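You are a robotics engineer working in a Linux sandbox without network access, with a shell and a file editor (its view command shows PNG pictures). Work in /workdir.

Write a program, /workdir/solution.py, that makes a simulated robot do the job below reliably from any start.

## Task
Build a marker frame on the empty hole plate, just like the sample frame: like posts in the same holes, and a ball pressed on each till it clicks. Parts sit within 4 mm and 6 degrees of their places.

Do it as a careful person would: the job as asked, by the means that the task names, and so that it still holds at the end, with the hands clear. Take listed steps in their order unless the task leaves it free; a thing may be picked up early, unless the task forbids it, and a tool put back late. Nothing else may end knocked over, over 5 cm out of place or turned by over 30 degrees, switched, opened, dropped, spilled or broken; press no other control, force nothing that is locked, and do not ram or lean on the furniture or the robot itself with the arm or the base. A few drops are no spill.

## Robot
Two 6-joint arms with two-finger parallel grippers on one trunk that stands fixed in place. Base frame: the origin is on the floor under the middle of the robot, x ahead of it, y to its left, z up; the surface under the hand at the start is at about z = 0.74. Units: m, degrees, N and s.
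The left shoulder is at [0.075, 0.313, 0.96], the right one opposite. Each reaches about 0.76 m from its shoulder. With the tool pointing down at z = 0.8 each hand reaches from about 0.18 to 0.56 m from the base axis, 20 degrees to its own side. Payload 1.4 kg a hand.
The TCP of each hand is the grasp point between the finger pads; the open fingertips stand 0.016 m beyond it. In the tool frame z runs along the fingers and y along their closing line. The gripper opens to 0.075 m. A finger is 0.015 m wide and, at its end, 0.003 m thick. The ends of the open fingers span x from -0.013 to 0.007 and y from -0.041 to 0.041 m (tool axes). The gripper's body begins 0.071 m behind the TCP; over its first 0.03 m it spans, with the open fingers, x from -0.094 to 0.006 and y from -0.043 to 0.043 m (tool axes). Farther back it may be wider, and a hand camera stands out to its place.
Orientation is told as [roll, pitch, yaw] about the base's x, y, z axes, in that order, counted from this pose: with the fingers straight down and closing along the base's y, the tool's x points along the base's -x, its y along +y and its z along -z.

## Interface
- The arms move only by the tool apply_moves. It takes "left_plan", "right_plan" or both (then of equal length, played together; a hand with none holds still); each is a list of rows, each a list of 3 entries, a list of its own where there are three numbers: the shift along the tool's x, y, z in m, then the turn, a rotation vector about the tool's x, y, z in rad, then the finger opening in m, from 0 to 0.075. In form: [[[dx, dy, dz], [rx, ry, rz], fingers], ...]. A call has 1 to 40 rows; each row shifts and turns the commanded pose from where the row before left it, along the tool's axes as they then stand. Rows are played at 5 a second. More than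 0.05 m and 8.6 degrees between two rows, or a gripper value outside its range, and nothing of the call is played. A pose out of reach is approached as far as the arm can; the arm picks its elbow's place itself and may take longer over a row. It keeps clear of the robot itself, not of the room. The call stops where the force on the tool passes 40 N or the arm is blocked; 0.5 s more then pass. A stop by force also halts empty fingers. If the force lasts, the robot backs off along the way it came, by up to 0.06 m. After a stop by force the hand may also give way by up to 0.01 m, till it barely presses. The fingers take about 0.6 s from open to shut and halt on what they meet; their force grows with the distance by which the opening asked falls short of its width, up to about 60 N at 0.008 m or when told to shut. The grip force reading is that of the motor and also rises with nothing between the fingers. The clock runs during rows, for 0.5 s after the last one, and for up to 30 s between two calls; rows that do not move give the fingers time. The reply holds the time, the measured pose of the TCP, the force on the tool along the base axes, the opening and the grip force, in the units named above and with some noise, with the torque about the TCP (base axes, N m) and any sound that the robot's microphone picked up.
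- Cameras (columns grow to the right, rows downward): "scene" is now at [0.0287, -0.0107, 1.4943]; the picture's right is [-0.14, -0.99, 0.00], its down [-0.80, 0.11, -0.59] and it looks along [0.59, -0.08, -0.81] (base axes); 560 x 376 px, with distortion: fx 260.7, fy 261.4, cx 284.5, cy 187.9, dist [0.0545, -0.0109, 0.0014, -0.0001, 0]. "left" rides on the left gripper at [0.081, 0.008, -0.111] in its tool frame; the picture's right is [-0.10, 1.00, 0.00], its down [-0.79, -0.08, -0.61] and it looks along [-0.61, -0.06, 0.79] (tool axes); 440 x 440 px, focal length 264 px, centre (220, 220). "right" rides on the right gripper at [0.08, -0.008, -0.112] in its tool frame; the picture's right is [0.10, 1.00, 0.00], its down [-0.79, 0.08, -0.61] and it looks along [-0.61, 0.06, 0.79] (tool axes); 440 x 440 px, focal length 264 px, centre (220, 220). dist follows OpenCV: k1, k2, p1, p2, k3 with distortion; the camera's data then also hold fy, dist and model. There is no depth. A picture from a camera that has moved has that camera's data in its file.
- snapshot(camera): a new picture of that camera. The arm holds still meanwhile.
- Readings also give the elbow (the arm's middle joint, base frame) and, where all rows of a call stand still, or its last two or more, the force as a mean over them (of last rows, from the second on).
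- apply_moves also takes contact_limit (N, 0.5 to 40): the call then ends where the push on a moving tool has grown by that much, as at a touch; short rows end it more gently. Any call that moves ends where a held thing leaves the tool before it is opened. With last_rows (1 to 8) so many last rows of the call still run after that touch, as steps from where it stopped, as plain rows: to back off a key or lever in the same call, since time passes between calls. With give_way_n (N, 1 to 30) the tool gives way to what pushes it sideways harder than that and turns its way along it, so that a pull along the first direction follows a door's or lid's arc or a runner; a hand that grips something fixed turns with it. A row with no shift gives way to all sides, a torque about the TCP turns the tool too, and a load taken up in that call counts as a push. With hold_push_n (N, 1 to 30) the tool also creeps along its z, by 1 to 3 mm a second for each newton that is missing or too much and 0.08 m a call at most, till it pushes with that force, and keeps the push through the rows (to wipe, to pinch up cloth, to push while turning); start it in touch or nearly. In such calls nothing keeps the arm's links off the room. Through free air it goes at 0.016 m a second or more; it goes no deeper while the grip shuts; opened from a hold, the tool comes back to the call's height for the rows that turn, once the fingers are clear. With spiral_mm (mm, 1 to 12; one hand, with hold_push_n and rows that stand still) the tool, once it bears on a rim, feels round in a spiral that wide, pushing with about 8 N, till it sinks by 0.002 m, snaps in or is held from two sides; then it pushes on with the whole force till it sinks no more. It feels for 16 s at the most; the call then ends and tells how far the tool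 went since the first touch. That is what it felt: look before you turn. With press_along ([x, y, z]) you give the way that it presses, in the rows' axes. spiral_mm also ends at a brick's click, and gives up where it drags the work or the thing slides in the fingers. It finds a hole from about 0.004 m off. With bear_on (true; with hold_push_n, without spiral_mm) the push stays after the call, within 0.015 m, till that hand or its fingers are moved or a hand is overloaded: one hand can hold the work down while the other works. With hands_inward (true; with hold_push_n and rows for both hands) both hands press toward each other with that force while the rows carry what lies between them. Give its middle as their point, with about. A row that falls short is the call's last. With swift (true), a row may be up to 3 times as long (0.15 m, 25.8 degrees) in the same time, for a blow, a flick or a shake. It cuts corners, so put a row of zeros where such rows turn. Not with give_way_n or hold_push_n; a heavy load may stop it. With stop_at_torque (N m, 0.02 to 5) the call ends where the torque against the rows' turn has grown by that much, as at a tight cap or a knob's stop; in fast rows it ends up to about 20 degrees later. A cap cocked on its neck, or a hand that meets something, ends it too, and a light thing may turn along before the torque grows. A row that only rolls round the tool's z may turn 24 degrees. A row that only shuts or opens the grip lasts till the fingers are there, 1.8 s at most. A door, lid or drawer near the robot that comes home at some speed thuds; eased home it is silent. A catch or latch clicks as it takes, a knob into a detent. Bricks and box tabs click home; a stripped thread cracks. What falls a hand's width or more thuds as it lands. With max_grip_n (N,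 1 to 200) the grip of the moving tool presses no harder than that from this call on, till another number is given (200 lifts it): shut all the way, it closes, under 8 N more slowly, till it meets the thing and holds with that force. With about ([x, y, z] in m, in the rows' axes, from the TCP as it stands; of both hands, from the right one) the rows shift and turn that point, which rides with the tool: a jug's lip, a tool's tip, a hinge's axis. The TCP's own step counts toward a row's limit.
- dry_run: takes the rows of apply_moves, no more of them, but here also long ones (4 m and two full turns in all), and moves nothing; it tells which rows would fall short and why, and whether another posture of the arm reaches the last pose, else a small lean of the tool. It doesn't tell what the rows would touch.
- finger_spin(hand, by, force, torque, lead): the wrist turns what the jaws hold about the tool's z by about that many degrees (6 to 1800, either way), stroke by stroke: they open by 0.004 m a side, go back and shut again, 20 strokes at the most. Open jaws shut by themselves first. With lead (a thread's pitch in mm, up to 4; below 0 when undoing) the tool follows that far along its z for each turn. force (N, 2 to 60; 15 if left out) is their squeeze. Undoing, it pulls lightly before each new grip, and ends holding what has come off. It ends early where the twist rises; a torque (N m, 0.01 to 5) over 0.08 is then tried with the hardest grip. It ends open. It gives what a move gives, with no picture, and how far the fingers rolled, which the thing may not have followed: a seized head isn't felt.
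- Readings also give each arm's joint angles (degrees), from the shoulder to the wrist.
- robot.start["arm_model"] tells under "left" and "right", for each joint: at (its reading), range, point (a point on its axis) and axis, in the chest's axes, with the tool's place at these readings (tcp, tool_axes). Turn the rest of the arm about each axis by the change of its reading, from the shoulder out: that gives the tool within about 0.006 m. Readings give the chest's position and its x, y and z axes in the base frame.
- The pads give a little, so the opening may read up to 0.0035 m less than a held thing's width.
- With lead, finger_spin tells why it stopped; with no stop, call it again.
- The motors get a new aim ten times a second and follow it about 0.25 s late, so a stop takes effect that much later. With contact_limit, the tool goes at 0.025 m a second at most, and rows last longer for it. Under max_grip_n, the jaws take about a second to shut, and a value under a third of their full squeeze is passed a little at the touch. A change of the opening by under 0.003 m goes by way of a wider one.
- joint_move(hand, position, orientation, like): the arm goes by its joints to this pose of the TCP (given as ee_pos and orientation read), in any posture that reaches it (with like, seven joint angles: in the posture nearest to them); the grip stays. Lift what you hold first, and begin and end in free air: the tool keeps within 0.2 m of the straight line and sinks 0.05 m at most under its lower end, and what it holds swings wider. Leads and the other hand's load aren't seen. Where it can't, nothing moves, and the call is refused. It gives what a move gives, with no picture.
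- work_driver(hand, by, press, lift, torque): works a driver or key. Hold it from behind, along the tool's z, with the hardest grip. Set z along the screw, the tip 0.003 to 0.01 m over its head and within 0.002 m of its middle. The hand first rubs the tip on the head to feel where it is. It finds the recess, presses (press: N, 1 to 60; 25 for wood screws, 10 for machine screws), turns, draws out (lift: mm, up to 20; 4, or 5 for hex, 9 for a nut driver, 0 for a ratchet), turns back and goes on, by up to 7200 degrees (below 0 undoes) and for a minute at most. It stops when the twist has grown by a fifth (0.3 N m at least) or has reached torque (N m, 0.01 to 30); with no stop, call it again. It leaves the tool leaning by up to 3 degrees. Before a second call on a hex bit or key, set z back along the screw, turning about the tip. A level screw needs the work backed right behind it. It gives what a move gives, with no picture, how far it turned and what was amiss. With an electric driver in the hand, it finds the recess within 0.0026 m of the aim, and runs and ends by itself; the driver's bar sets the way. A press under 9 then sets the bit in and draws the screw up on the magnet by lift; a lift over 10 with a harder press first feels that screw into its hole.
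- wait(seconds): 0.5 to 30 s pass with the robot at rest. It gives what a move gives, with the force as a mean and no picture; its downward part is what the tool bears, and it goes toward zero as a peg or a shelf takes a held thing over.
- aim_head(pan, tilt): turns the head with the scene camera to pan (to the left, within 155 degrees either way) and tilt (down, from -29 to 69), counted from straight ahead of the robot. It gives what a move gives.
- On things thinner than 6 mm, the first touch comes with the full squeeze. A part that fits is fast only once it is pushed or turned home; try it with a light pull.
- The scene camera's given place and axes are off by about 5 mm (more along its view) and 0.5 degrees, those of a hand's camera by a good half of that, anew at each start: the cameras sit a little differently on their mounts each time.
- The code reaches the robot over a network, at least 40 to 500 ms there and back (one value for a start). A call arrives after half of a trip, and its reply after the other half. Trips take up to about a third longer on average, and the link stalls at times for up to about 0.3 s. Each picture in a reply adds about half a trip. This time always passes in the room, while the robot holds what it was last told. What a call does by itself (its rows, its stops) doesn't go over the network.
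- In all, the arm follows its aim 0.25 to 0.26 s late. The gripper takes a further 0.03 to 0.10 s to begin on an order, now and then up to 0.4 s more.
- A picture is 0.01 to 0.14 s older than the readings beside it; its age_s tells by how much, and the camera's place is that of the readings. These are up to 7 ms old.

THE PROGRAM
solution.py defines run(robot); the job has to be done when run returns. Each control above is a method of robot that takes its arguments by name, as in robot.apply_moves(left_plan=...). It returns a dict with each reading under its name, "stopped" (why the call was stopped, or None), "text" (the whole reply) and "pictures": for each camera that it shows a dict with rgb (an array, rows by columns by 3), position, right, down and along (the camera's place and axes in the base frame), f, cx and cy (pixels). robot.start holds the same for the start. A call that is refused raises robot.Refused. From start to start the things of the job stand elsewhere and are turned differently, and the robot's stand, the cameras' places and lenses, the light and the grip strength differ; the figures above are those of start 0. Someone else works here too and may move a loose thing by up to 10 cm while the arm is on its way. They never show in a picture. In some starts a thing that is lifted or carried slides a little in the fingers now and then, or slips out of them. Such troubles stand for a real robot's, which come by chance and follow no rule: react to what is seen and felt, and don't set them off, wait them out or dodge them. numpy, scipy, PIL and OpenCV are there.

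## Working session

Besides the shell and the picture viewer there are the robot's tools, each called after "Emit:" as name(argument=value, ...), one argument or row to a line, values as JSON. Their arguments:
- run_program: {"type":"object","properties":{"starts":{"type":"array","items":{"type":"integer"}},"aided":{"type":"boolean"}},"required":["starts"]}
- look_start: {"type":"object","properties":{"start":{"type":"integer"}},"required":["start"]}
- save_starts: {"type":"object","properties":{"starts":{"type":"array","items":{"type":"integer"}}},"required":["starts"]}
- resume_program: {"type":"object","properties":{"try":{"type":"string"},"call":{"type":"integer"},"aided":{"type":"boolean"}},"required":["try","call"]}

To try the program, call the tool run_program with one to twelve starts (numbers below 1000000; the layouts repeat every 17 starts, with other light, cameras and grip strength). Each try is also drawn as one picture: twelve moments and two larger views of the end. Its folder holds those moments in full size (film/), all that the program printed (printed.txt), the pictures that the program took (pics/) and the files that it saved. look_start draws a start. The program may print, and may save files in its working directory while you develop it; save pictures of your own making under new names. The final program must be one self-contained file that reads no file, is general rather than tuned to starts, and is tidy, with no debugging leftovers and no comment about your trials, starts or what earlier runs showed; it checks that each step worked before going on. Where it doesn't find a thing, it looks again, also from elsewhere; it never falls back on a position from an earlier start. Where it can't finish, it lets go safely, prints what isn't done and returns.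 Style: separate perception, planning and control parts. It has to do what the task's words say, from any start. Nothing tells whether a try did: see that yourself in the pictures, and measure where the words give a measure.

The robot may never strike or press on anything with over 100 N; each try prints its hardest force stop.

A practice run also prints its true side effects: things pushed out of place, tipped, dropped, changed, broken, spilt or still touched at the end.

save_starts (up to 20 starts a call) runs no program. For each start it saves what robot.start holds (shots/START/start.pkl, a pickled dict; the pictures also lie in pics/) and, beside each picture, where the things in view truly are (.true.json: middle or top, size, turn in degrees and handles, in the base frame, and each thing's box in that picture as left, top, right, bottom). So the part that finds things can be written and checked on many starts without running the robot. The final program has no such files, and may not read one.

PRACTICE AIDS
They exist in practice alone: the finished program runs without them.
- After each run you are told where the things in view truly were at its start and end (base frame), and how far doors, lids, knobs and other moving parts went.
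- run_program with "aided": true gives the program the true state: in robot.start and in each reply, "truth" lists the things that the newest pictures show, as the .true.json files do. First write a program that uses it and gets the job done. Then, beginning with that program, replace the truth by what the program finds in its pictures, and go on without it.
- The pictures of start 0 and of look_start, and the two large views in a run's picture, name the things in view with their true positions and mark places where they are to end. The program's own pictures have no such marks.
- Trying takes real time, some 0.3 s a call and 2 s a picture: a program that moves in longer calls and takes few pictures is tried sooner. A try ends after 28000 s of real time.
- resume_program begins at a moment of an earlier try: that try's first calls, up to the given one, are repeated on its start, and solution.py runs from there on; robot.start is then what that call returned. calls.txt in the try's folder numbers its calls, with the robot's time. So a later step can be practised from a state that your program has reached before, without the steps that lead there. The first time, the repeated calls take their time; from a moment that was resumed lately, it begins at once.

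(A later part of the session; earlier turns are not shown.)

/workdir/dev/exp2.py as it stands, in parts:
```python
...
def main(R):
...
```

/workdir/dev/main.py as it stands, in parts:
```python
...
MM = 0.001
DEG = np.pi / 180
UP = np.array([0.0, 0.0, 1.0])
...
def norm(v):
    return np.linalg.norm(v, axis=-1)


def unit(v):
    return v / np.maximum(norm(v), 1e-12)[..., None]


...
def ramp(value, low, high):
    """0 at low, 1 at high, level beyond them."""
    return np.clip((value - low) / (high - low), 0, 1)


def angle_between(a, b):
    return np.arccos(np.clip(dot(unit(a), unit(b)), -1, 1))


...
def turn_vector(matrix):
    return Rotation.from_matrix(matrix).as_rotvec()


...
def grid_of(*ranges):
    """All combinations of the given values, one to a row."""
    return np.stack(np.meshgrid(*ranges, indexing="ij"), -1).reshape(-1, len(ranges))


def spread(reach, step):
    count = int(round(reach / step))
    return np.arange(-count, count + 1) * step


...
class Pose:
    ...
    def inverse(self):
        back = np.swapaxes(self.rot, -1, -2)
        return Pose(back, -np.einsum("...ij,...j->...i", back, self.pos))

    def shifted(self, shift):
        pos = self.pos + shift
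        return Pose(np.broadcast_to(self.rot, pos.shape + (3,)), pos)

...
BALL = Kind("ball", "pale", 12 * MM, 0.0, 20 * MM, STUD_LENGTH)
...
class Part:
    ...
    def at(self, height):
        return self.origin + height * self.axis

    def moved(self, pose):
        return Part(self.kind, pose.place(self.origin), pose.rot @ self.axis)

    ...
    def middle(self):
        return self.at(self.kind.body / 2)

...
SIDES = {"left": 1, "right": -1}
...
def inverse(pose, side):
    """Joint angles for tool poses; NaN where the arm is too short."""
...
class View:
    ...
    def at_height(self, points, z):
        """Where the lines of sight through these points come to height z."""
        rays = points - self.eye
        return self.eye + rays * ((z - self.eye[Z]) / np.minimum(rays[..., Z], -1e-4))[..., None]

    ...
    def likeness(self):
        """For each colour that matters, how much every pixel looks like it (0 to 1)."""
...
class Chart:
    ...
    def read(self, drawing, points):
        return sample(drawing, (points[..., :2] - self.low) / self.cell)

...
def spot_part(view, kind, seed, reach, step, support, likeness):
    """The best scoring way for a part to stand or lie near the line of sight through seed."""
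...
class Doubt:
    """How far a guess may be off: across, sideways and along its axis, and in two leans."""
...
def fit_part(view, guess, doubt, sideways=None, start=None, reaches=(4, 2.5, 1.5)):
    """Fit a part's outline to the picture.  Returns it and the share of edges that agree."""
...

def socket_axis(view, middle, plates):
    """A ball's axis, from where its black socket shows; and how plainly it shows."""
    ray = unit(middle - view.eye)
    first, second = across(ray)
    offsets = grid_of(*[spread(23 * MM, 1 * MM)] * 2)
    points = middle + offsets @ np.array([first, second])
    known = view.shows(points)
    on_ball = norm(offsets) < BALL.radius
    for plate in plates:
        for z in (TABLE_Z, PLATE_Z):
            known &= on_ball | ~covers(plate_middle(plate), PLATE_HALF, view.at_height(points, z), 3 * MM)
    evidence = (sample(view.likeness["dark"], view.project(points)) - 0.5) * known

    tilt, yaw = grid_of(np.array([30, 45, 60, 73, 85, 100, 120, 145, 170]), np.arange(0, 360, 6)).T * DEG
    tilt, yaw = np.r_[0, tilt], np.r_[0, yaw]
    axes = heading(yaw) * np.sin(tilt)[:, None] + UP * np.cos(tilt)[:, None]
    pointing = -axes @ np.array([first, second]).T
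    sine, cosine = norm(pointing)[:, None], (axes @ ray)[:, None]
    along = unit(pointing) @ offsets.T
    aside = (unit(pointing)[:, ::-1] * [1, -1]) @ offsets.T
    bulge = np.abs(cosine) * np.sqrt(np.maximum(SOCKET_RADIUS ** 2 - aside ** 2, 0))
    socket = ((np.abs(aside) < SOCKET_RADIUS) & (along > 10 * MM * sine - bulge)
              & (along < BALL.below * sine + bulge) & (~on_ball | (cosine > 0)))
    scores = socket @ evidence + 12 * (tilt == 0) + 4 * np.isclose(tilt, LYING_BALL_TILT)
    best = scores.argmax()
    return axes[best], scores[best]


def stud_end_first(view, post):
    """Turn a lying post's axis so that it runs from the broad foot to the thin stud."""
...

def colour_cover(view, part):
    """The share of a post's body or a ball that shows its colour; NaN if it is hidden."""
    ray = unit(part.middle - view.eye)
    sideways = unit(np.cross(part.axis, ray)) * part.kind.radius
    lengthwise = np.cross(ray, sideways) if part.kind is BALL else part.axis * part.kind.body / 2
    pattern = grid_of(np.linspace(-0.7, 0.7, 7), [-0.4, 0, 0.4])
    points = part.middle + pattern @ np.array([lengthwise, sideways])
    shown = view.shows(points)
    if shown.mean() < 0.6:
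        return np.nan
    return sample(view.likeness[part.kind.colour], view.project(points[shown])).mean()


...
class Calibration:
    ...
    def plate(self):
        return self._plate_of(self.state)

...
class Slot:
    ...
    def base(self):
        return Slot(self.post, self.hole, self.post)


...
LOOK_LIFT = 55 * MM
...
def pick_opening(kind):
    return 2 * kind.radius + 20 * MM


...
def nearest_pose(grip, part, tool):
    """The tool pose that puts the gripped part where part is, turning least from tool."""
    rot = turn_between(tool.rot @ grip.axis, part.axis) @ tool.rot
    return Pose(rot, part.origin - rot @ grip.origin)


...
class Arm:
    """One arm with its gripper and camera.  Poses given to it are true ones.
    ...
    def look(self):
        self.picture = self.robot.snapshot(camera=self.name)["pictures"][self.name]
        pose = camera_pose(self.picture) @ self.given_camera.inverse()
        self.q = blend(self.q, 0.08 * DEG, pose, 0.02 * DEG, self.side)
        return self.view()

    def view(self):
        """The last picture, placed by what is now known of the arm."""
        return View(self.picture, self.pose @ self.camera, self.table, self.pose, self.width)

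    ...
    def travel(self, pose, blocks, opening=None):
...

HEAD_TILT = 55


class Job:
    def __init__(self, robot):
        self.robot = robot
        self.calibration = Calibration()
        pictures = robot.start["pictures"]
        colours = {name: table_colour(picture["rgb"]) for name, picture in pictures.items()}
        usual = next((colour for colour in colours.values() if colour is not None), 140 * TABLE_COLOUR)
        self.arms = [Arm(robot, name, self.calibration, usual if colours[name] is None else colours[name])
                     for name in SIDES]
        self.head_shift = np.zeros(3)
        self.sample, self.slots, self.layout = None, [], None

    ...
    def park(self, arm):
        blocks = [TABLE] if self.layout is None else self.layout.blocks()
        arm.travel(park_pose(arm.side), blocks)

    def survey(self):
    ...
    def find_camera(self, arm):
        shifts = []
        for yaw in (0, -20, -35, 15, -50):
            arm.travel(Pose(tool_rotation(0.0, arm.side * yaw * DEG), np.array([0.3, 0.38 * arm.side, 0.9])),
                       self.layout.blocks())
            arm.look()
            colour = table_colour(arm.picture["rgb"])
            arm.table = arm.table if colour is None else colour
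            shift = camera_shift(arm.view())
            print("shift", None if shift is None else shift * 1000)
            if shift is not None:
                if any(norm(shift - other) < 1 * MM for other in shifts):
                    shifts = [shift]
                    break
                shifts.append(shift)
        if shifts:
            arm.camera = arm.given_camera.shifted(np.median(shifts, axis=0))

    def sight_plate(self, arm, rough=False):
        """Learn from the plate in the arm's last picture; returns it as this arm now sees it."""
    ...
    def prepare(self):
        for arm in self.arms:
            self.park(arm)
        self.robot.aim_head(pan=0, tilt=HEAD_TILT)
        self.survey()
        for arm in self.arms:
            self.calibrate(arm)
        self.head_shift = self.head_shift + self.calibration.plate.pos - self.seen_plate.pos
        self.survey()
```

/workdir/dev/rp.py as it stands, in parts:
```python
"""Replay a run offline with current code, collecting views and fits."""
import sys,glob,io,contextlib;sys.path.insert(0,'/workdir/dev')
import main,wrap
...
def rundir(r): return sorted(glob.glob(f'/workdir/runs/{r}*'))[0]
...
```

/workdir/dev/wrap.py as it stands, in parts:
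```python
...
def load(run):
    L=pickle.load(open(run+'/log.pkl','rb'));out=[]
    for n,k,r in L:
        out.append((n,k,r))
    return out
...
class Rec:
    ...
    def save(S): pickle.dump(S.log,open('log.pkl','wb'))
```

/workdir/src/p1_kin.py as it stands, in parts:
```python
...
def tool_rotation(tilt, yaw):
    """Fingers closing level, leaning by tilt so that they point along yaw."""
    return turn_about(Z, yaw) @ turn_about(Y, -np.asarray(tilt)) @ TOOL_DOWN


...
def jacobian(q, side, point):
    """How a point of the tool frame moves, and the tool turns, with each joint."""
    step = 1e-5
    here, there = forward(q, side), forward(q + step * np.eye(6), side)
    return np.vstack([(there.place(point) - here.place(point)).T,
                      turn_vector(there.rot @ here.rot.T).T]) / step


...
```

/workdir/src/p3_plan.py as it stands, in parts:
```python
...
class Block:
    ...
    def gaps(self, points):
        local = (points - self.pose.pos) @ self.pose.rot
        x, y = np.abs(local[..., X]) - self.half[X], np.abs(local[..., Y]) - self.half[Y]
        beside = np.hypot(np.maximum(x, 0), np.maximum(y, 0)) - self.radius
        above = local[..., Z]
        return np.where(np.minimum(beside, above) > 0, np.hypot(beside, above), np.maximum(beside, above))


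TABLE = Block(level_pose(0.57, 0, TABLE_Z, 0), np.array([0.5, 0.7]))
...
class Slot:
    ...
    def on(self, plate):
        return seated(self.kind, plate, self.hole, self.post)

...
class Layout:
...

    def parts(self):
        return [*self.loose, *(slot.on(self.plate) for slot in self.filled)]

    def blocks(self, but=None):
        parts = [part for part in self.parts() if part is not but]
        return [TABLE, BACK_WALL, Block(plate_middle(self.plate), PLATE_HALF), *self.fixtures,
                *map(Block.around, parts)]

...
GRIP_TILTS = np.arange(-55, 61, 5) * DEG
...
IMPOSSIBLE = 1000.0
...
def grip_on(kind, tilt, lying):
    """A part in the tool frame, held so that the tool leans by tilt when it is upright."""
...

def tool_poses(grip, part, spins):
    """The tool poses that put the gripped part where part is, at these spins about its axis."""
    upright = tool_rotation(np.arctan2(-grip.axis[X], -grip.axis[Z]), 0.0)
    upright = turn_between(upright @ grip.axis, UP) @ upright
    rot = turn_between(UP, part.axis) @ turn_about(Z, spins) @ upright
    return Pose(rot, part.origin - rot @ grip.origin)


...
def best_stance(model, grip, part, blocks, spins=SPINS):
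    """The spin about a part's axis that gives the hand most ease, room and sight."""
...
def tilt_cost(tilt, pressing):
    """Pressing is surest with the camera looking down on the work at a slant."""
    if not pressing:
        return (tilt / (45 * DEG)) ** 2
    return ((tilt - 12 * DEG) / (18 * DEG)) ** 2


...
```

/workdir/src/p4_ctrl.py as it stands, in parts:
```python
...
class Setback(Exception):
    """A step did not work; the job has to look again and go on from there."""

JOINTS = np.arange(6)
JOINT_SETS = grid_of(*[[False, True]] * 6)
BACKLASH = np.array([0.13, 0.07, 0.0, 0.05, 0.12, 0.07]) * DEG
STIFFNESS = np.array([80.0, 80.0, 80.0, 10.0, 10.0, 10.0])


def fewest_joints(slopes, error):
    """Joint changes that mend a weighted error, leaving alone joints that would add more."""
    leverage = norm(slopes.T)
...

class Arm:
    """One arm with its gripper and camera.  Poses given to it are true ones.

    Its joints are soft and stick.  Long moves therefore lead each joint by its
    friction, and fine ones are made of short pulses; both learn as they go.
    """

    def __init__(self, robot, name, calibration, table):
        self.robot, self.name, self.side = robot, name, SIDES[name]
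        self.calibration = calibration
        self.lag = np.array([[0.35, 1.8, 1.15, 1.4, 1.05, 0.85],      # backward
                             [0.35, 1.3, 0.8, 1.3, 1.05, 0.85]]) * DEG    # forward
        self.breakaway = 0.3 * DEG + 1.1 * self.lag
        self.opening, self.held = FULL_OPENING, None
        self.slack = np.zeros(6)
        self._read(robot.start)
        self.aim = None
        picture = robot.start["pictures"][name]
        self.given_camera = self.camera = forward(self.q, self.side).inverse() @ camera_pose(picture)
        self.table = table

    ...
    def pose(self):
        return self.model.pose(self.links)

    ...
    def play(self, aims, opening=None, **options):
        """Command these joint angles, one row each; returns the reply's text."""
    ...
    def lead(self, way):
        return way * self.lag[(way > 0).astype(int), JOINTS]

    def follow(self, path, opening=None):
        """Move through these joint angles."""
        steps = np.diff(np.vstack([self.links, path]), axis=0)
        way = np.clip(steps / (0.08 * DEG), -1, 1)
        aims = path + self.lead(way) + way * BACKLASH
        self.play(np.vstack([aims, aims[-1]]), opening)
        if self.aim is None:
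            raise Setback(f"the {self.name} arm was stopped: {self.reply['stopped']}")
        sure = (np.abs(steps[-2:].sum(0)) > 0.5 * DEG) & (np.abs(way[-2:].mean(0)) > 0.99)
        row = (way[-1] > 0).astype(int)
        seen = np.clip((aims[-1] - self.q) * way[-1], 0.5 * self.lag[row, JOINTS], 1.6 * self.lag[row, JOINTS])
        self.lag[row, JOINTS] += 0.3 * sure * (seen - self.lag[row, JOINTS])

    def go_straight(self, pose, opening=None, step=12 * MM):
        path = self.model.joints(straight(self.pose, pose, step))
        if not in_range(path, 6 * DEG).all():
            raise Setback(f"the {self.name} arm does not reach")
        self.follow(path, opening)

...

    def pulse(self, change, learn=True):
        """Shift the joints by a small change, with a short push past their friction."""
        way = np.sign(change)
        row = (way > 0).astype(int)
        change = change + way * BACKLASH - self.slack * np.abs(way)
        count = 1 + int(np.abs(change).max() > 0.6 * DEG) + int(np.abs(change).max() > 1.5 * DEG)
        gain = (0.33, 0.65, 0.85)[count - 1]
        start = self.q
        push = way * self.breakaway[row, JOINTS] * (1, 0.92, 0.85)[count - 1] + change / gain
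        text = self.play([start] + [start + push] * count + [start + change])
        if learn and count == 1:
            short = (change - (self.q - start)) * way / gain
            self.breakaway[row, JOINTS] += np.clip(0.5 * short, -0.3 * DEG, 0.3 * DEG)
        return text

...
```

```bash
cd /workdir; cp -r src dev/src_v1; python - <<'EOF'
import re
s=open('src/p4_ctrl.py').read()
a=s.index('JOINTS = np.arange(6)'); b=s.index('class Arm:')
s=s[:a]+'''JOINTS = np.arange(6)
SHOULDER_JOINT, WRIST_JOINTS = 1, [3, 4]
BACKLASH = np.array([0.13, 0.07, 0.0, 0.05, 0.12, 0.07]) * DEG
STIFFNESS = np.array([80.0, 80.0, 80.0, 10.0, 10.0, 10.0])
PULSE_GAIN = 0.34


'''+s[b:]
s=s.replace('''        self.breakaway = 0.3 * DEG + 1.1 * self.lag
''','''        self.breakaway = 1.3 * self.lag
''')
a=s.index('    def follow(self'); b=s.index('    def go_straight')
s=s[:a]+'''    def follow(self, path, opening=None, learn=True):
        """Move through these joint angles."""
        steps = np.diff(np.vstack([self.links, path]), axis=0)
        way = np.clip(steps / (0.08 * DEG), -1, 1)
        aims = path + self.lead(way) + way * BACKLASH
        self.play(np.vstack([aims, aims[-1], aims[-1], path[-1]]), opening)
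        if self.aim is None:
            raise Setback(f"the {self.name} arm was stopped: {self.reply['stopped']}")
        sure = learn & (np.abs(steps[-2:].sum(0)) > 0.2 * DEG) & (np.abs(way[-2:].mean(0)) > 0.99)
        row = (way[-1] > 0).astype(int)
        lag = self.lag[row, JOINTS]
        seen = np.clip((aims[-1] - self.q) * way[-1], 0.5 * lag, 1.6 * lag)
        self.lag[row, JOINTS] += (0.6 if len(path) == 1 else 0.3) * sure * (seen - lag)

'''+s[b:]
s=s.replace('''    def go_straight(self, pose, opening=None, step=12 * MM):''','''    def go_straight(self, pose, opening=None, step=12 * MM, learn=True):''')
s=s.replace('''            raise Setback(f"the {self.name} arm does not reach")
        self.follow(path, opening)''','''            raise Setback(f"the {self.name} arm does not reach")
        self.follow(path, opening, learn)''')
a=s.index('    def pulse(self')
s=s[:a]+'''    def pulse(self, change):
        """Shift the wrist by a small change, with a short push past its friction."""
        way = np.sign(change)
        row = (way > 0).astype(int)
        change = change + way * BACKLASH - self.slack * np.abs(way)
        start = self.q
        self.play([start, start + way * self.breakaway[row, JOINTS] + change / PULSE_GAIN, start + change])
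        short = (change - (self.q - start)) * way / PULSE_GAIN
        self.breakaway[row, JOINTS] += np.clip(0.4 * short, -0.25 * DEG, 0.25 * DEG)

    def course(self, point, place):
        """What takes a point of the tool to a place, by shoulder and wrist alone.

        Returns the joints' changes and the way that the point goes with each.
        """
        slopes = jacobian(self.q, self.side, point)[:3]
        used = [SHOULDER_JOINT, *WRIST_JOINTS]
        change = np.zeros(6)
        change[used] = np.linalg.solve(slopes[:, used], place - self.pose.place(point))
        return change, change * norm(slopes.T)

    def dip(self, point, way, learn=True):
        """Swing the arm from the shoulder, so that a point of the tool goes this far down."""
        lever = norm(jacobian(self.q, self.side, point)[:3, SHOULDER_JOINT])
        self.follow([self.links + (JOINTS == SHOULDER_JOINT) * way / lever], learn=learn)

    def steer(self, point, place, heights, tolerance, tries=5):
        """Bring a point of the tool to where a dip, between the two heights long, ends at place.

        Returns whether it was there already.
        """
        for attempt in range(tries):
            change, ways = self.course(point, place)
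            astray = np.isin(JOINTS, WRIST_JOINTS) & (np.abs(ways) > tolerance * (0.8 if attempt else 1))
            note(self, "steer", ways[[1, 3, 4]] / MM)  # dbg
            if ways[SHOULDER_JOINT] < heights[0] or (ways[SHOULDER_JOINT] > heights[1] and not astray.any()):
                self.dip(point, ways[SHOULDER_JOINT] - np.mean(heights))
            elif astray.any():
                self.pulse(np.clip(change, -1.3 * DEG, 1.3 * DEG) * astray)
            else:
                return attempt == 0
        return False

    def set_fingers(self, opening):
        self.play([self.q] * 2, opening)

    def push(self, point, force):
        """Bear for a moment with this force at a point of the tool; returns the reply's text."""
        give = jacobian(self.q, self.side, point)[:3].T @ force / STIFFNESS
        aim = self.q + give + self.lead(np.clip(give / (0.3 * DEG), -1, 1))
        return self.play([self.q + 0.6 * (aim - self.q), aim, aim, aim])

    def relax(self):
        self.play([self.q] * 2)
'''
open('src/p4_ctrl.py','w').write(s)
EOF
cat > src/p3b_choice.py <<'EOF'


# =============================================================================
# Planning: which part goes next, and where
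# =============================================================================

RELAY_COST = 14.0


@dataclass(frozen=True, eq=False)
class Move:
    """A part, how an arm grips it, and the slot that it is meant for."""
    cost: float
    side: int
    part: Part
    grip: Part
    spin: float
    slot: Slot
    direct: bool


def grips_for(kind, lying):
    tilts = GRIP_TILTS if lying else GRIP_TILTS[GRIP_TILTS > -12 * DEG]
    return [grip_on(kind, tilt, lying) for tilt in tilts]


def tilt_of(grip):
    return np.arctan2(-grip.axis[X], -grip.axis[Z])


def mount_stance(model, grip, slot, layout):
    stance = best_stance(model, grip, slot.on(layout.plate), layout.blocks(slot.base))
    return replace(stance, cost=stance.cost + tilt_cost(tilt_of(grip), True))


def choose_move(models, layout, slots, dislikes):
    """The next move toward filling these slots, or None if no part for them can be gripped.

    Parts are shared out among the slots first.  Then goes the part that is easy
    to take and whose slot would be hardest to reach once the others are filled.
    """
    @lru_cache(maxsize=None)
    def picks(part):
        blocks = layout.blocks(part)
        return {(side, index): (grip, best_stance(model, grip, part, blocks))
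                for side, model in models.items() for index, grip in enumerate(grips_for(part.kind, not part.upright))}

    @lru_cache(maxsize=None)
    def mounts(slot, lying):
        return {(side, index): mount_stance(model, grip, slot, layout).cost
                for side, model in models.items() for index, grip in enumerate(grips_for(slot.kind, lying))}

    def best_move(part, slot):
        moves = []
        for key, (grip, stance) in picks(part).items():
            cost = stance.cost + dislikes(key[0], part)
            relay = RELAY_COST + min(mounts(slot, False).values()) + tilt_cost(tilt_of(grip), False)
            direct = mounts(slot, not part.upright)[key] + dislikes(key[0], slot)
            moves.append(Move(cost + min(direct, relay), key[0], part, grip, stance.spin, slot, direct <= relay))
        return min(moves, key=lambda move: move.cost)

    chosen = []
    for kind in {slot.kind for slot in slots}:
        table = [[best_move(part, slot) for slot in slots if slot.kind is kind]
                 for part in layout.loose if part.kind is kind]
        if table:
            pairs = zip(*linear_sum_assignment([[move.cost for move in row] for row in table]))
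            chosen += [table[row][column] for row, column in pairs]

    def urgency(move):
        crowded = replace(layout, filled=layout.filled | set(slots) - {move.slot})
        now, later = (mount_stance(models[move.side], move.grip, move.slot, state).cost for state in (layout, crowded))
        return min(later - now, 30) - 0.3 * (move.cost - now) if move.direct else -0.3 * move.cost

    return max((move for move in chosen if move.cost < IMPOSSIBLE), key=urgency, default=None)


def resting(kind, place):
    """A part standing on the table."""
    return Part(kind, np.array([place[X], place[Y], TABLE_Z + kind.below]))


def choose_spot(models, side, grip, layout, slot):
    """A free spot on the table where this arm can stand the part for a grip that reaches the slot."""
    blocks = layout.blocks()
    places = grid_of(np.arange(0.28, 0.68, 0.03), spread(0.42, 0.03), [TABLE_Z + 2 * MM])
    room = np.min([block.gaps(places) for block in blocks if block is not TABLE], axis=0)
    later = [(mount_stance(model, again, slot, layout).cost, model, again)
             for model in models.values() for again in grips_for(grip.kind, False)]
    later = sorted(later, key=lambda option: option[0])[:2]
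    best = (IMPOSSIBLE, None, None)
    for place, gap in zip(places[room > 35 * MM], room[room > 35 * MM]):
        part = resting(grip.kind, place)
        stance = best_stance(models[side], grip, part, blocks)
        cost = stance.cost + 3 * ramp(gap, 70 * MM, 35 * MM) + 5 * norm(place - layout.plate.pos)
        if cost < best[0]:
            cost += min(best_stance(model, again, part, blocks).cost for _, model, again in later)
            best = min(best, (cost, part, stance.spin), key=lambda option: option[0])
    return best[1:]


EOF
python - <<'EOF'
s=open('/workdir/src/p3_plan.py').read()
s=s.replace('''        parts = [part for part in self.parts() if part is not but]
''','''        """Everything that is in the way, but for one loose part or filled slot."""
        parts = ([part for part in self.loose if part is not but]
                 + [slot.on(self.plate) for slot in self.filled if slot != but])
''').replace('''    def parts(self):
        return [*self.loose, *(slot.on(self.plate) for slot in self.filled)]

''','')
s=s.replace('upright = tool_rotation(np.arctan2(-grip.axis[X], -grip.axis[Z]), 0.0)','upright = tool_rotation(tilt_of(grip), 0.0)')
s=s.replace('''def tool_poses(grip''','''def tilt_of(grip):
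    return np.arctan2(-grip.axis[X], -grip.axis[Z])


def tool_poses(grip''')
open('/workdir/src/p3_plan.py','w').write(s)
s=open('/workdir/src/p3b_choice.py').read()
s=s.replace('''def tilt_of(grip):
    return np.arctan2(-grip.axis[X], -grip.axis[Z])


''','')
open('/workdir/src/p3b_choice.py','w').write(s)
EOF
ls src; LC_ALL=C bash -c 'echo src/p*.py'; grep -n -i "sound\|click\|thud" runs/011_start0/printed.txt | head; python - <<'EOF'
import pickle
L=pickle.load(open('/workdir/runs/011_start0/log.pkl','rb'))
for i,(n,k,r) in enumerate(L):
    if isinstance(r,dict) and ('thud' in r.get('text','') or 'ound' in r.get('text','')): print(i,n,[x for x in r if not x.startswith(('left','right'))],r['text'][:900])
print(L[-2][2].keys())
EOF
```

```text
p0_head.py
p1_kin.py
p2_see.py
p3_plan.py
p3b_choice.py
p4_ctrl.py
p5_job.py
src/p0_head.py src/p1_kin.py src/p2_see.py src/p3_plan.py src/p3b_choice.py src/p4_ctrl.py src/p5_job.py
dict_keys(['stopped', 'text', 't', 'left_ee_pos', 'left_orientation', 'left_force', 'left_ft_torque', 'left_opening', 'left_grip_force', 'left_joint angles', 'left_elbow', 'right_ee_pos', 'right_orientation', 'right_force', 'right_ft_torque', 'right_opening', 'right_grip_force', 'right_joint angles', 'right_elbow', "right joints allow a turn about the tool's z of", 'chest position', 'chest axes', 'head pan, tilt', 'stops so far', 'truth', 'pictures'])
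```

```bash
cd /workdir; python - <<'EOF'
s=open('src/p2_see.py').read()
s=s.replace('''def socket_axis(view''','''def measure_resting(view, part):
    """Refine a part that stands or lies at a known height; also tells how well it fits."""
    if part.upright:
        fitted, agreement = fit_part(view, part, Doubt((4 * MM, 4 * MM, 0.05 * MM), (0.1 * DEG, 0.1 * DEG)))
    else:
        fitted, agreement = fit_part(view, part, Doubt((0.05 * MM, 4 * MM, 4 * MM), (0.1 * DEG, 8 * DEG)),
                                     unit(np.cross(UP, part.axis)))
    shift = view.at_height(fitted.middle, part.middle[Z]) - fitted.middle
    return replace(fitted, origin=fitted.origin + shift), agreement


def socket_axis(view''')
s=s.replace('''def colour_cover(view''','''def study_part(view, guess, support, plates):
    """Find a part near a guess in a hand camera's picture, and how it stands or lies."""
    kind = guess.kind
    score, part = spot_part(view, kind, guess.middle, 14 * MM, 0.7 * MM, support, view.likeness[kind.colour])
    if score < 0.45:
        return None
    if kind is BALL:
        axis = socket_axis(view, part.origin, plates)[0]
        if axis[Z] < 1:
            part = Part(BALL, view.at_height(part.origin, part.tip[Z] + BALL.radius), axis)
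    elif not part.upright:
        part = stud_end_first(view, part)
    part, agreement = measure_resting(view, part)
    note(None, "study", score, agreement, part)  # dbg
    return part if agreement > 0.35 else None


def colour_cover(view''')
open('src/p2_see.py','w').write(s)

s=open('src/p5_job.py').read()
s=s.replace('''            print("shift", None if shift is None else shift * 1000)
''','''            note(arm, "shift", None if shift is None else shift / MM)  # dbg
''')
s=re.sub if False else s
import re
s=re.sub(r'        print\("   plate".*\n','        note(arm, "plate", sight.rings, (sight.pose.pos - self.calibration.plate.pos) / MM, turn_vector(sight.pose.rot @ self.calibration.plate.rot.T) / DEG)  # dbg\n',s)
s=s.replace('''        self.arms = [Arm(robot, name, self.calibration, usual if colours[name] is None else colours[name])
                     for name in SIDES]''','''        self.arms = {side: Arm(robot, name, self.calibration, usual if colours[name] is None else colours[name])
                     for name, side in SIDES.items()}''')
s=s.replace('for arm in self.arms:','for arm in self.arms.values():')
s=s.replace('HEAD_TILT = 55\n','HEAD_TILT = 55\nPAD = np.array([0, 0, 8]) * MM\nPAD_GIVE = 1.7 * MM\n')
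s+='''
    # ------------------------------------------------------------- taking a part

    def holds(self, arm, kind):
        return abs(arm.width + PAD_GIVE - 2 * kind.radius) < 2.5 * MM

    def pick(self, move):
        arm, grip, kind = self.arms[move.side], move.grip, move.part.kind
        goal = tool_poses(grip, move.part, move.spin)
        arm.travel(goal.shifted(LOOK_LIFT * UP), self.layout.blocks(), pick_opening(kind) + 6 * MM)
        part = study_part(arm.look(), move.part, self.layout.support, [self.layout.plate, self.sample])
        if part is None:
            raise Setback(f"the {kind.name} is not where it was")
        others = tuple(other for other in self.layout.loose if other is not move.part)
        self.layout = replace(self.layout, loose=(*others, part))
        if angle_between(part.axis, move.part.axis) > 15 * DEG:
            return False

        goal = nearest_pose(grip, part, goal)
        arm.go_straight(goal.shifted(1 * MM * UP))
        heights = (-2.5 * MM, 3 * MM) if part.upright else (-1 * MM, 2 * MM)
        for _ in range(4):
            part, agreement = measure_resting(arm.look(), part)
            note(arm, "at", agreement, part)  # dbg
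            if agreement < 0.3:
                raise Setback(f"the {kind.name} has moved")
            goal, pose = nearest_pose(grip, part, goal), arm.pose
            if arm.steer(PAD, goal.place(PAD), heights, 1.0 * MM):
                break
        held = part.moved(arm.pose.inverse())
        arm.set_fingers(0.0)
        if not self.holds(arm, kind):
            raise Setback(f"the fingers missed the {kind.name}")
        arm.held = Part(kind, held.origin * [1, 0, 1], unit(held.axis * [1, 0, 1]))
        note(arm, "gripped", held.origin / MM, grip.origin / MM)  # dbg
        self.layout = replace(self.layout, loose=others)
        arm.go_straight(arm.pose.shifted(22 * MM * UP), step=6 * MM, learn=False)
        return True

    # ------------------------------------------------------------- putting it on

    def measure_held(self, arm):
        guess = arm.held.moved(arm.pose)
        part, agreement = fit_part(arm.view(), guess, Doubt((1 * MM, 1 * MM, 0.05 * MM), (0.1 * DEG, 0.1 * DEG)),
                                   arm.pose.rot[:, Y])
        held = part.moved(arm.pose.inverse())
        note(arm, "held", agreement, (held.origin - arm.held.origin) / MM)  # dbg
        return held

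    def sight_slot(self, arm, slot):
        """Look, and return the held part as it would sit in the slot."""
        arm.look()
        plate = self.sight_plate(arm)
        if plate is None:
            raise Setback("the plate is not where it was")
        if slot.kind is not BALL:
            return slot.on(plate)
        post, agreement = fit_part(arm.view(), slot.base.on(plate),
                                   Doubt((0.3 * MM, 0.3 * MM, 0.05 * MM), (1.5 * DEG, 1.5 * DEG)))
        note(arm, "post", agreement, (post.at(slot.post.body) - slot.base.on(plate).at(slot.post.body)) / MM)  # dbg
        return Part(BALL, post.at(slot.post.body + BALL.below), plate.rot[:, Z])

    def mount(self, arm, slot):
        kind = slot.kind
        stance = mount_stance(arm.model, arm.held, slot, self.layout)
        goal = tool_poses(arm.held, slot.on(self.layout.plate), stance.spin)
        arm.travel(goal.shifted((kind.stroke + 20 * MM) * UP), self.layout.blocks())
        for attempt in range(4):
            target = self.sight_slot(arm, slot)
            arm.held = self.measure_held(arm)
            tip = arm.held.tip
            arm.go_straight(nearest_pose(arm.held, target, arm.pose).shifted((kind.stroke + 5 * MM) * UP), step=6 * MM)
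            for _ in range(5):
                target = self.sight_slot(arm, slot)
                self.measure_held(arm)  # dbg
                mouth = target.tip + kind.stroke * UP
                if arm.steer(tip, mouth, (1.5 * MM, 7 * MM), 0.5 * MM):
                    break
            note_truth(arm, slot)  # dbg
            arm.dip(tip, arm.course(tip, mouth)[1][SHOULDER_JOINT] + 3 * MM, learn=False)
            note(arm, "dipped", (arm.pose.place(tip) - target.tip) / MM)  # dbg
            arm.go_straight(arm.pose.shifted(target.tip - arm.pose.place(tip)), step=4 * MM, learn=False)
            note(arm, "sunk", (arm.pose.place(tip) - target.tip) / MM)  # dbg
            for force in (4, 9, 14, 20) if kind is BALL else (4,):
                text = arm.push(tip, -force * UP)
                note(arm, "pushed", force, (arm.pose.place(tip) - target.tip) / MM)  # dbg
            arm.relax()
            target = self.sight_slot(arm, slot)
            self.measure_held(arm)  # dbg
            gap = arm.pose.place(tip) - target.tip
            note(arm, "gap", gap / MM)  # dbg
            note_truth(arm, slot)  # dbg
            if gap[Z] < 2.5 * MM:
                break
            arm.go_straight(arm.pose.shifted((kind.stroke + 12 * MM - gap[Z]) * UP), step=6 * MM, learn=False)
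        else:
            raise Setback(f"the {slot} does not go on")
        self.let_go(arm)
        self.layout = replace(self.layout, filled=self.layout.filled | {slot})

    def let_go(self, arm):
        arm.set_fingers(pick_opening(arm.held.kind))
        arm.held = None
        arm.go_straight(arm.pose.shifted(40 * MM * UP))

    # ------------------------------------------------------------- the whole

    def work(self):
        self.prepare()
        for _ in range(14):
            slots = [slot for slot in self.slots if slot not in self.layout.filled]
            slots = [slot for slot in slots if slot.kind is not BALL] or slots
            if not slots:
                break
            move = choose_move(self.calibration.models, self.layout, slots, lambda side, thing: 0)
            note(None, "MOVE", move.side, move.part, str(move.slot), tilt_of(move.grip) / DEG, move.cost, move.direct)  # dbg
            arm = self.arms[move.side]
            if self.pick(move):
                self.mount(arm, move.slot)
            self.park(arm)
            self.survey()
'''
open('src/p5_job.py','w').write(s)
EOF
cat > dev/dbg.py <<'EOF'


# ---- development only
np.set_printoptions(precision=2, suppress=True, linewidth=220)
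REC = [None]
def _fmt(a):
    if isinstance(a, Part): return f"{a.kind.name}@{np.round(a.origin*1000,1)}" + ("" if a.tilt < 0.01 else f"ax{a.axis}")
    if isinstance(a, (float, np.floating)): return f"{a:.2f}"
    return str(a)
def note(arm, tag, *a):
    R = REC[0]; x = ""
    if arm is not None:
        r = arm.reply
        extra = {k: v for k, v in r.items() if not k.startswith(('left', 'right', 'chest', 'head')) and k not in ('t', 'text', 'pictures', 'truth', 'arm_model', 'stops so far') and v}
        if tag in ('dipped', 'sunk', 'pushed', 'gripped', 'gap'): x = f" F={np.round(arm.force)} w={arm.width*1000:.1f} {extra or ''}"
    print(f"[{getattr(R,'n','')}]{'' if arm is None else arm.name[0]} {tag}", *map(_fmt, a), x)
def note_truth(arm, slot):
    T = getattr(REC[0], 'truth', None)
    if not T: return
    p = arm.held.moved(arm.pose).middle
    print("      truth", [(t['name'][:6], t['centre'], t['tilt']) for t in T if t['name'] == 'hole plate' or (t['name'].endswith(('post', 'ball')) and norm(np.array(t['centre'][:2]) - p[:2]) < 0.02)], "thought", np.round(p, 4).tolist())
EOF
cat > dev/build.sh <<'EOF'
#!/bin/bash
cd /workdir; export LC_ALL=C; cat src/p*.py dev/dbg.py > dev/main.py
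EOF
bash dev/build.sh
cat > solution.py <<'EOF'
import sys; sys.path.insert(0,'/workdir/dev')
import main,wrap
def run(robot):
    R=main.REC[0]=wrap.Rec(robot)
    try: main.Job(R).work()
    finally: R.save()
EOF
cat > dev/replay.py <<'EOF'
import sys,time;sys.path.insert(0,'/workdir/dev')
from rp import *
R=main.REC[0]=wrap.Rec(None,rundir(sys.argv[1]))
try: Job(R).work()
except wrap.End as e: print(e)
EOF
cat > dev/t_choice.py <<'EOF'
import sys,time;sys.path.insert(0,'/workdir/dev')
from rp import *
R=main.REC[0]=wrap.Rec(None,rundir('010'))
j=Job(R)
with contextlib.redirect_stdout(io.StringIO()): j.prepare()
L=j.layout
while True:
    slots=[s for s in j.slots if s not in L.filled];slots=[s for s in slots if s.kind is not BALL] or slots
    if not slots:break
    t=time.time();m=choose_move(j.calibration.models,L,slots,lambda a,b:0)
    note(None,'MOVE',m.side,m.part,str(m.slot),tilt_of(m.grip)/DEG,m.cost,m.direct,time.time()-t)
    L=replace(L,loose=tuple(p for p in L.loose if p is not m.part),filled=L.filled|{m.slot})
t=time.time();print(choose_spot(j.calibration.models,m.side,m.grip,L,m.slot),time.time()-t)
EOF
python dev/t_choice.py
```

```text
[41] MOVE 1 medium post@[525.5 300.  760. ] medium post at D3 30.00 2.17 True 0.76 
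[41] MOVE 1 short post@[474.1 354.9 755. ] short post at D1 30.00 1.55 True 0.63 
[41] MOVE 1 short post@[353.7 245.1 755. ] short post at A1 10.00 0.33 True 0.53 
[41] MOVE 1 medium post@[480. 257. 760.] medium post at B2 15.00 0.04 True 0.37 
[41] MOVE 1 long post@[532. 260. 760.] long post at A3 5.00 0.48 True 0.24 
[41] MOVE 1 long post@[529.5 216.  760. ] long post at C3 20.00 0.47 True 0.12 
[41] MOVE 1 ball@[ 434. -172.  760.] ball at D3 35.00 2.48 True 0.81 
[41] MOVE -1 ball@[ 412. -270.  760.] ball at D1 25.00 1.35 True 0.62 
[41] MOVE 1 ball@[ 410.5 -102.   760. ] ball at C3 25.00 1.25 True 0.53 
[41] MOVE -1 ball@[ 641.5 -200.   760. ] ball at A3 40.00 3.18 True 0.41 
[41] MOVE -1 ball@[ 536.  -296.5  760. ] ball at B2 30.00 1.77 True 0.30 
[41] MOVE -1 ball@[ 522.  -104.5  760. ] ball at A1 15.00 1.32 True 0.18 
(Part(kind=Kind(name='ball', colour='pale', radius=0.012, body=0.0, below=0.02, stroke=0.009000000000000001), origin=array([ 0.4 , -0.06,  0.76]), axis=array([0., 0., 1.])), np.float64(0.6981317007977318)) 0.6928095817565918
```

Emit:
run_program(
  starts=[0,8],
  aided=true,
)

```text
start 0: the program crashed; ended at 682 s after 498 calls; force stops 0; side effects: none; picture: runs/013_start0/film.png
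truly, at the start (base frame, m): hole plate middle [0.501, 0.048, 0.75], turned -36.0 degrees; short post middle [0.348, 0.238, 0.765], turned -143.0 degrees; short post middle [0.47, 0.349, 0.765], turned -22.0 degrees; medium post middle [0.473, 0.251, 0.779], turned -87.0 degrees; medium post middle [0.521, 0.295, 0.779], turned -87.0 degrees; long post middle [0.525, 0.211, 0.788], turned -87.0 degrees; long post middle [0.523, 0.253, 0.788], turned -87.0 degrees; marker ball middle [0.408, -0.104, 0.756], turned 20.0 degrees; marker ball middle [0.518, -0.107, 0.756], turned -175.0 degrees; marker ball middle [0.636, -0.2, 0.756], turned 129.0 degrees; marker ball middle [0.409, -0.27, 0.756], turned -151.0 degrees; marker ball middle [0.532, -0.297, 0.756], turned -126.0 degrees; marker ball middle [0.431, -0.174, 0.756], turned -30.0 degrees; post holder middle [0.498, 0.252, 0.75], turned -87.0 degrees; ball holder middle [0.525, -0.19, 0.748], turned -90.0 degrees
truly, at the end (base frame, m): hole plate middle [0.501, 0.048, 0.75], turned -36.0 degrees; medium post middle [0.597, 0.045, 0.779], turned -106.0 degrees; long post middle [0.556, 0.075, 0.788], turned -107.0 degrees; marker ball middle [0.408, -0.104, 0.756], turned 20.0 degrees; marker ball middle [0.518, -0.107, 0.756], turned -175.0 degrees; marker ball middle [0.636, -0.2, 0.756], turned 129.0 degrees; marker ball middle [0.409, -0.27, 0.756], turned -151.0 degrees; marker ball middle [0.532, -0.297, 0.756], turned -126.0 degrees; marker ball middle [0.431, -0.174, 0.756], turned -30.0 degrees; ball holder middle [0.525, -0.19, 0.748], turned -90.0 degrees; post holder middle [0.499, 0.252, 0.75], turned -88.0 degrees
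l steer [ 0.23 -5.2   2.43] 
[458]l steer [ 2.45 -8.89  2.77] 
[459]l steer [ 0.49 -2.74 -1.54] 
[460]l steer [-0.07 -4.3  -1.09] 
[461]l steer [ 2.99 -4.73 -0.72] 
[463]l plate 8 [ 0.14  0.33 -0.51] [0.12 0.03 0.03] 
[463]l held 1.00 [-0.06  0.04  0.02] 
[463]l steer [ 3.07 -2.32 -0.91] 
[464]l steer [ 1.18 -3.48 -0.65] 
[465]l steer [ 1.71 -3.65 -0.69] 
[466]l steer [ 1.47 -1.22 -0.08] 
[467]l steer [ 3.79 -2.11 -0.32] 
[469]l plate 8 [ 0.33  0.59 -0.48] [0.15 0.02 0.04] 
[469]l held 1.00 [-0.1   0.02  0.03] 
[469]l steer [ 3.34 -2.8  -0.05] 
[470]l steer [ 2.44 -0.97  0.11] 
[471]l steer [ 0.78 -2.16 -0.05] 
[472]l steer [ 2.23 -2.25  0.13] 
[473]l steer [ 0.56 -0.79  0.14] 
[475]l plate 8 [ 0.19  0.3  -0.66] [ 0.16 -0.    0.05] 
[475]l held 1.00 [ 0.05  0.02 -0.01] 
[475]l steer [ 8.38 -5.79  0.3 ] 
[476]l steer [ 8.36 -0.94  0.08] 
[477]l steer [ 8.09 -1.11  0.2 ] 
[478]l steer [ 7.96 -1.69  0.17] 
[479]l steer [ 6.85 -2.14  0.36] 
[481]l plate 8 [ 0.38  0.43 -0.59] [0.13 0.01 0.01] 
[481]l held 1.00 [-0.09  0.03  0.02] 
[481]l steer [6.11 0.01 0.62] 
[482]l steer [5.95 0.05 0.46] 
[483]l steer [ 5.73 -0.56  0.38] 
[484]l steer [ 5.68 -0.52  0.57] 
[485]l steer [5.8  0.19 0.12] 
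      truth [('hole p', [0.501, 0.048, 0.75], 0), ('medium', [0.486, 0.064, 0.801], 4)] thought [0.4909, 0.0639, 0.8018]
[486]l dipped [-0.85 -0.2  14.29]  F=[ 2. -0.  1.] w=11.4 
[487]l sunk [ 0.78 -1.99  1.98]  F=[1. 0. 1.] w=11.4 
[488]l pushed 4 [-0.62 -0.9  -2.36]  F=[-1.  1.  5.] w=11.4 
[490]l plate 8 [ 0.23 -0.7   0.38] [-0.1   0.03 -0.06] 
[490]l held 0.93 [-0.22  0.15  0.06] 
[490]l gap [ 1.19 -0.68 -1.21]  F=[1. 1. 2.] w=11.4 
      truth [('hole p', [0.501, 0.048, 0.75], 0), ('medium', [0.485, 0.064, 0.779], 3)] thought [0.4903, 0.0632, 0.7811]
[494] MOVE 1 ball@[ 434.  -172.5  760. ] ball at D3 35.00 2.48 True 
[496] study 0.99 0.75 ball@[ 437. -169.  760.] 
[498]l at 0.28 ball@[ 436.7 -170.2  760. ] 
Traceback (most recent call last):
  File "solution.py", line 5, in run
    try: main.Job(R).work()
         ~~~~~~~~~~~~~~~~^^
  File "/workdir/dev/main.py", line 1882, in work
    if self.pick(move):
       ~~~~~~~~~^^^^^^
  File "/workdir/dev/main.py", line 1790, in pick
    raise Setback(f"the {kind.name} has moved")
main.Setback: the ball has moved

start 8: the program crashed; ended at 288 s after 171 calls; force stops 0; side effects: mk post4 is still touched; picture: runs/013_start8/film.png
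truly, at the start (base frame, m): hole plate middle [0.546, -0.042, 0.75], turned -91.0 degrees; short post middle [0.44, 0.317, 0.765], turned -148.0 degrees; short post middle [0.402, 0.329, 0.765], turned 112.0 degrees; medium post middle [0.474, 0.198, 0.779], turned -122.0 degrees; medium post middle [0.539, 0.207, 0.779], turned -122.0 degrees; long post middle [0.494, 0.135, 0.788], turned -122.0 degrees; long post middle [0.517, 0.171, 0.788], turned -122.0 degrees; marker ball middle [0.419, -0.054, 0.756], turned -118.0 degrees; marker ball middle [0.435, -0.255, 0.756], turned -164.0 degrees; marker ball middle [0.626, -0.274, 0.756], turned 155.0 degrees; marker ball middle [0.564, -0.375, 0.756], turned -124.0 degrees; marker ball middle [0.447, -0.19, 0.756], turned -54.0 degrees; marker ball middle [0.521, -0.249, 0.768], turned -68.0 degrees; ball holder middle [0.535, -0.263, 0.748], turned -92.0 degrees; post holder middle [0.495, 0.184, 0.75], turned -122.0 degrees
truly, at the end (base frame, m): hole plate middle [0.546, -0.042, 0.75], turned -91.0 degrees; short post middle [0.44, 0.317, 0.765], turned -148.0 degrees; short post middle [0.402, 0.329, 0.765], turned 112.0 degrees; medium post middle [0.474, 0.198, 0.779], turned -123.0 degrees; medium post middle [0.539, 0.207, 0.779], turned -123.0 degrees; long post middle [0.612, -0.066, 0.82], turned -149.0 degrees; long post middle [0.516, 0.171, 0.788], turned -123.0 degrees; marker ball middle [0.419, -0.054, 0.756], turned -118.0 degrees; marker ball middle [0.435, -0.255, 0.756], turned -164.0 degrees; marker ball middle [0.626, -0.274, 0.756], turned 155.0 degrees; marker ball middle [0.447, -0.19, 0.756], turned -54.0 degrees; marker ball middle [0.521, -0.249, 0.768], turned -68.0 degrees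; sample frame middle [0.78, -0.048, 0.797], turned -77.0 degrees; ball holder middle [0.535, -0.263, 0.748], turned -92.0 degrees; post holder middle [0.495, 0.185, 0.75], turned -123.0 degrees
3.] w=12.0 
      truth [('hole p', [0.546, -0.042, 0.75], 0), ('long p', [0.61, -0.068, 0.803], 3)] thought [0.6158, -0.0663, 0.808]
[143]r plate 6 [ 0.34 -0.3  -0.65] [ 0.19  0.09 -0.05] 
[143]r held 0.75 [ 0.13  0.04 -0.11] 
[145]r plate 7 [ 1.02 -0.74  0.64] [ 0.02 -0.13 -0.2 ] 
[145]r held 0.92 [ 0.47 -0.15 -0.4 ] 
[145]r steer [ 6.07 -5.7   1.08] 
[146]r steer [5.53 0.7  0.3 ] 
[147]r steer [ 5.52 -1.83  0.71] 
[148]r steer [ 5.18 -0.72 -0.41] 
[149]r steer [ 5.01 -0.57 -0.73] 
[151]r plate 7 [ 0.11 -0.35  0.59] [-0.05 -0.06 -0.14] 
[151]r held 0.80 [ 0.26 -0.02 -0.22] 
[151]r steer [ 6.02 -0.29  0.62] 
[152]r steer [4.98 0.02 0.24] 
[153]r plate 7 [-0.65  1.3   0.47] [0.14 0.04 0.11] 
[153]r held 0.76 [ 0.26 -0.06 -0.22] 
[153]r steer [ 5.95 -0.41 -1.33] 
[154]r steer [ 5.35 -0.46  0.85] 
[155]r steer [ 5.06 -0.24  0.05] 
[156]r plate 7 [-0.54  1.31  0.58] [0.15 0.05 0.11] 
[156]r held 0.72 [ 0.43  0.01 -0.36] 
[156]r steer [ 5.9  -0.51  0.63] 
[157]r steer [ 5.05 -0.48 -0.03] 
[158]r steer [ 4.96 -0.26 -0.88] 
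[159]r steer [ 4.83 -0.41  0.57] 
[160]r steer [ 4.84  0.37 -0.54] 
[162]r plate 7 [ 0.07 -0.26  0.56] [-0.01 -0.03 -0.11] 
[162]r held 0.76 [ 0.28 -0.03 -0.23] 
[162]r steer [ 5.72 -0.01  2.26] 
[163]r steer [ 4.79  0.27 -1.18] 
[164]r steer [4.65 0.39 0.63] 
[165]r steer [ 4.41  0.12 -0.34] 
      truth [('hole p', [0.546, -0.042, 0.75], 0), ('long p', [0.603, -0.072, 0.807], 1)] thought [0.6085, -0.0693, 0.8108]
[166]r dipped [-0.07  0.51 15.39]  F=[1. 0. 2.] w=12.0 
[167]r sunk [ 8.32  3.83 14.88]  F=[1. 1. 3.] w=12.0 
[168]r pushed 4 [ 7.87  3.35 13.19]  F=[-1. -0.  7.] w=12.0 
[170]r plate 7 [-0.68  1.94  0.45] [0.15 0.   0.18] 
[170]r held 0.80 [ 0.36 -0.01 -0.3 ] 
[170]r gap [ 9.53  2.53 16.39]  F=[-0. -2.  2.] w=12.0 
      truth [('hole p', [0.546, -0.042, 0.75], 0), ('long p', [0.609, -0.069, 0.803], 2)] thought [0.6147, -0.0652, 0.8077]
Traceback (most recent call last):
  File "solution.py", line 5, in run
    try: main.Job(R).work()
         ~~~~~~~~~~~~~~~~^^
  File "/workdir/dev/main.py", line 1883, in work
    self.mount(arm, move.slot)
    ~~~~~~~~~~^^^^^^^^^^^^^^^^
  File "/workdir/dev/main.py", line 1861, in mount
    raise Setback(f"the {slot} does not go on")
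main.Setback: the long post at C3 does not go on
```

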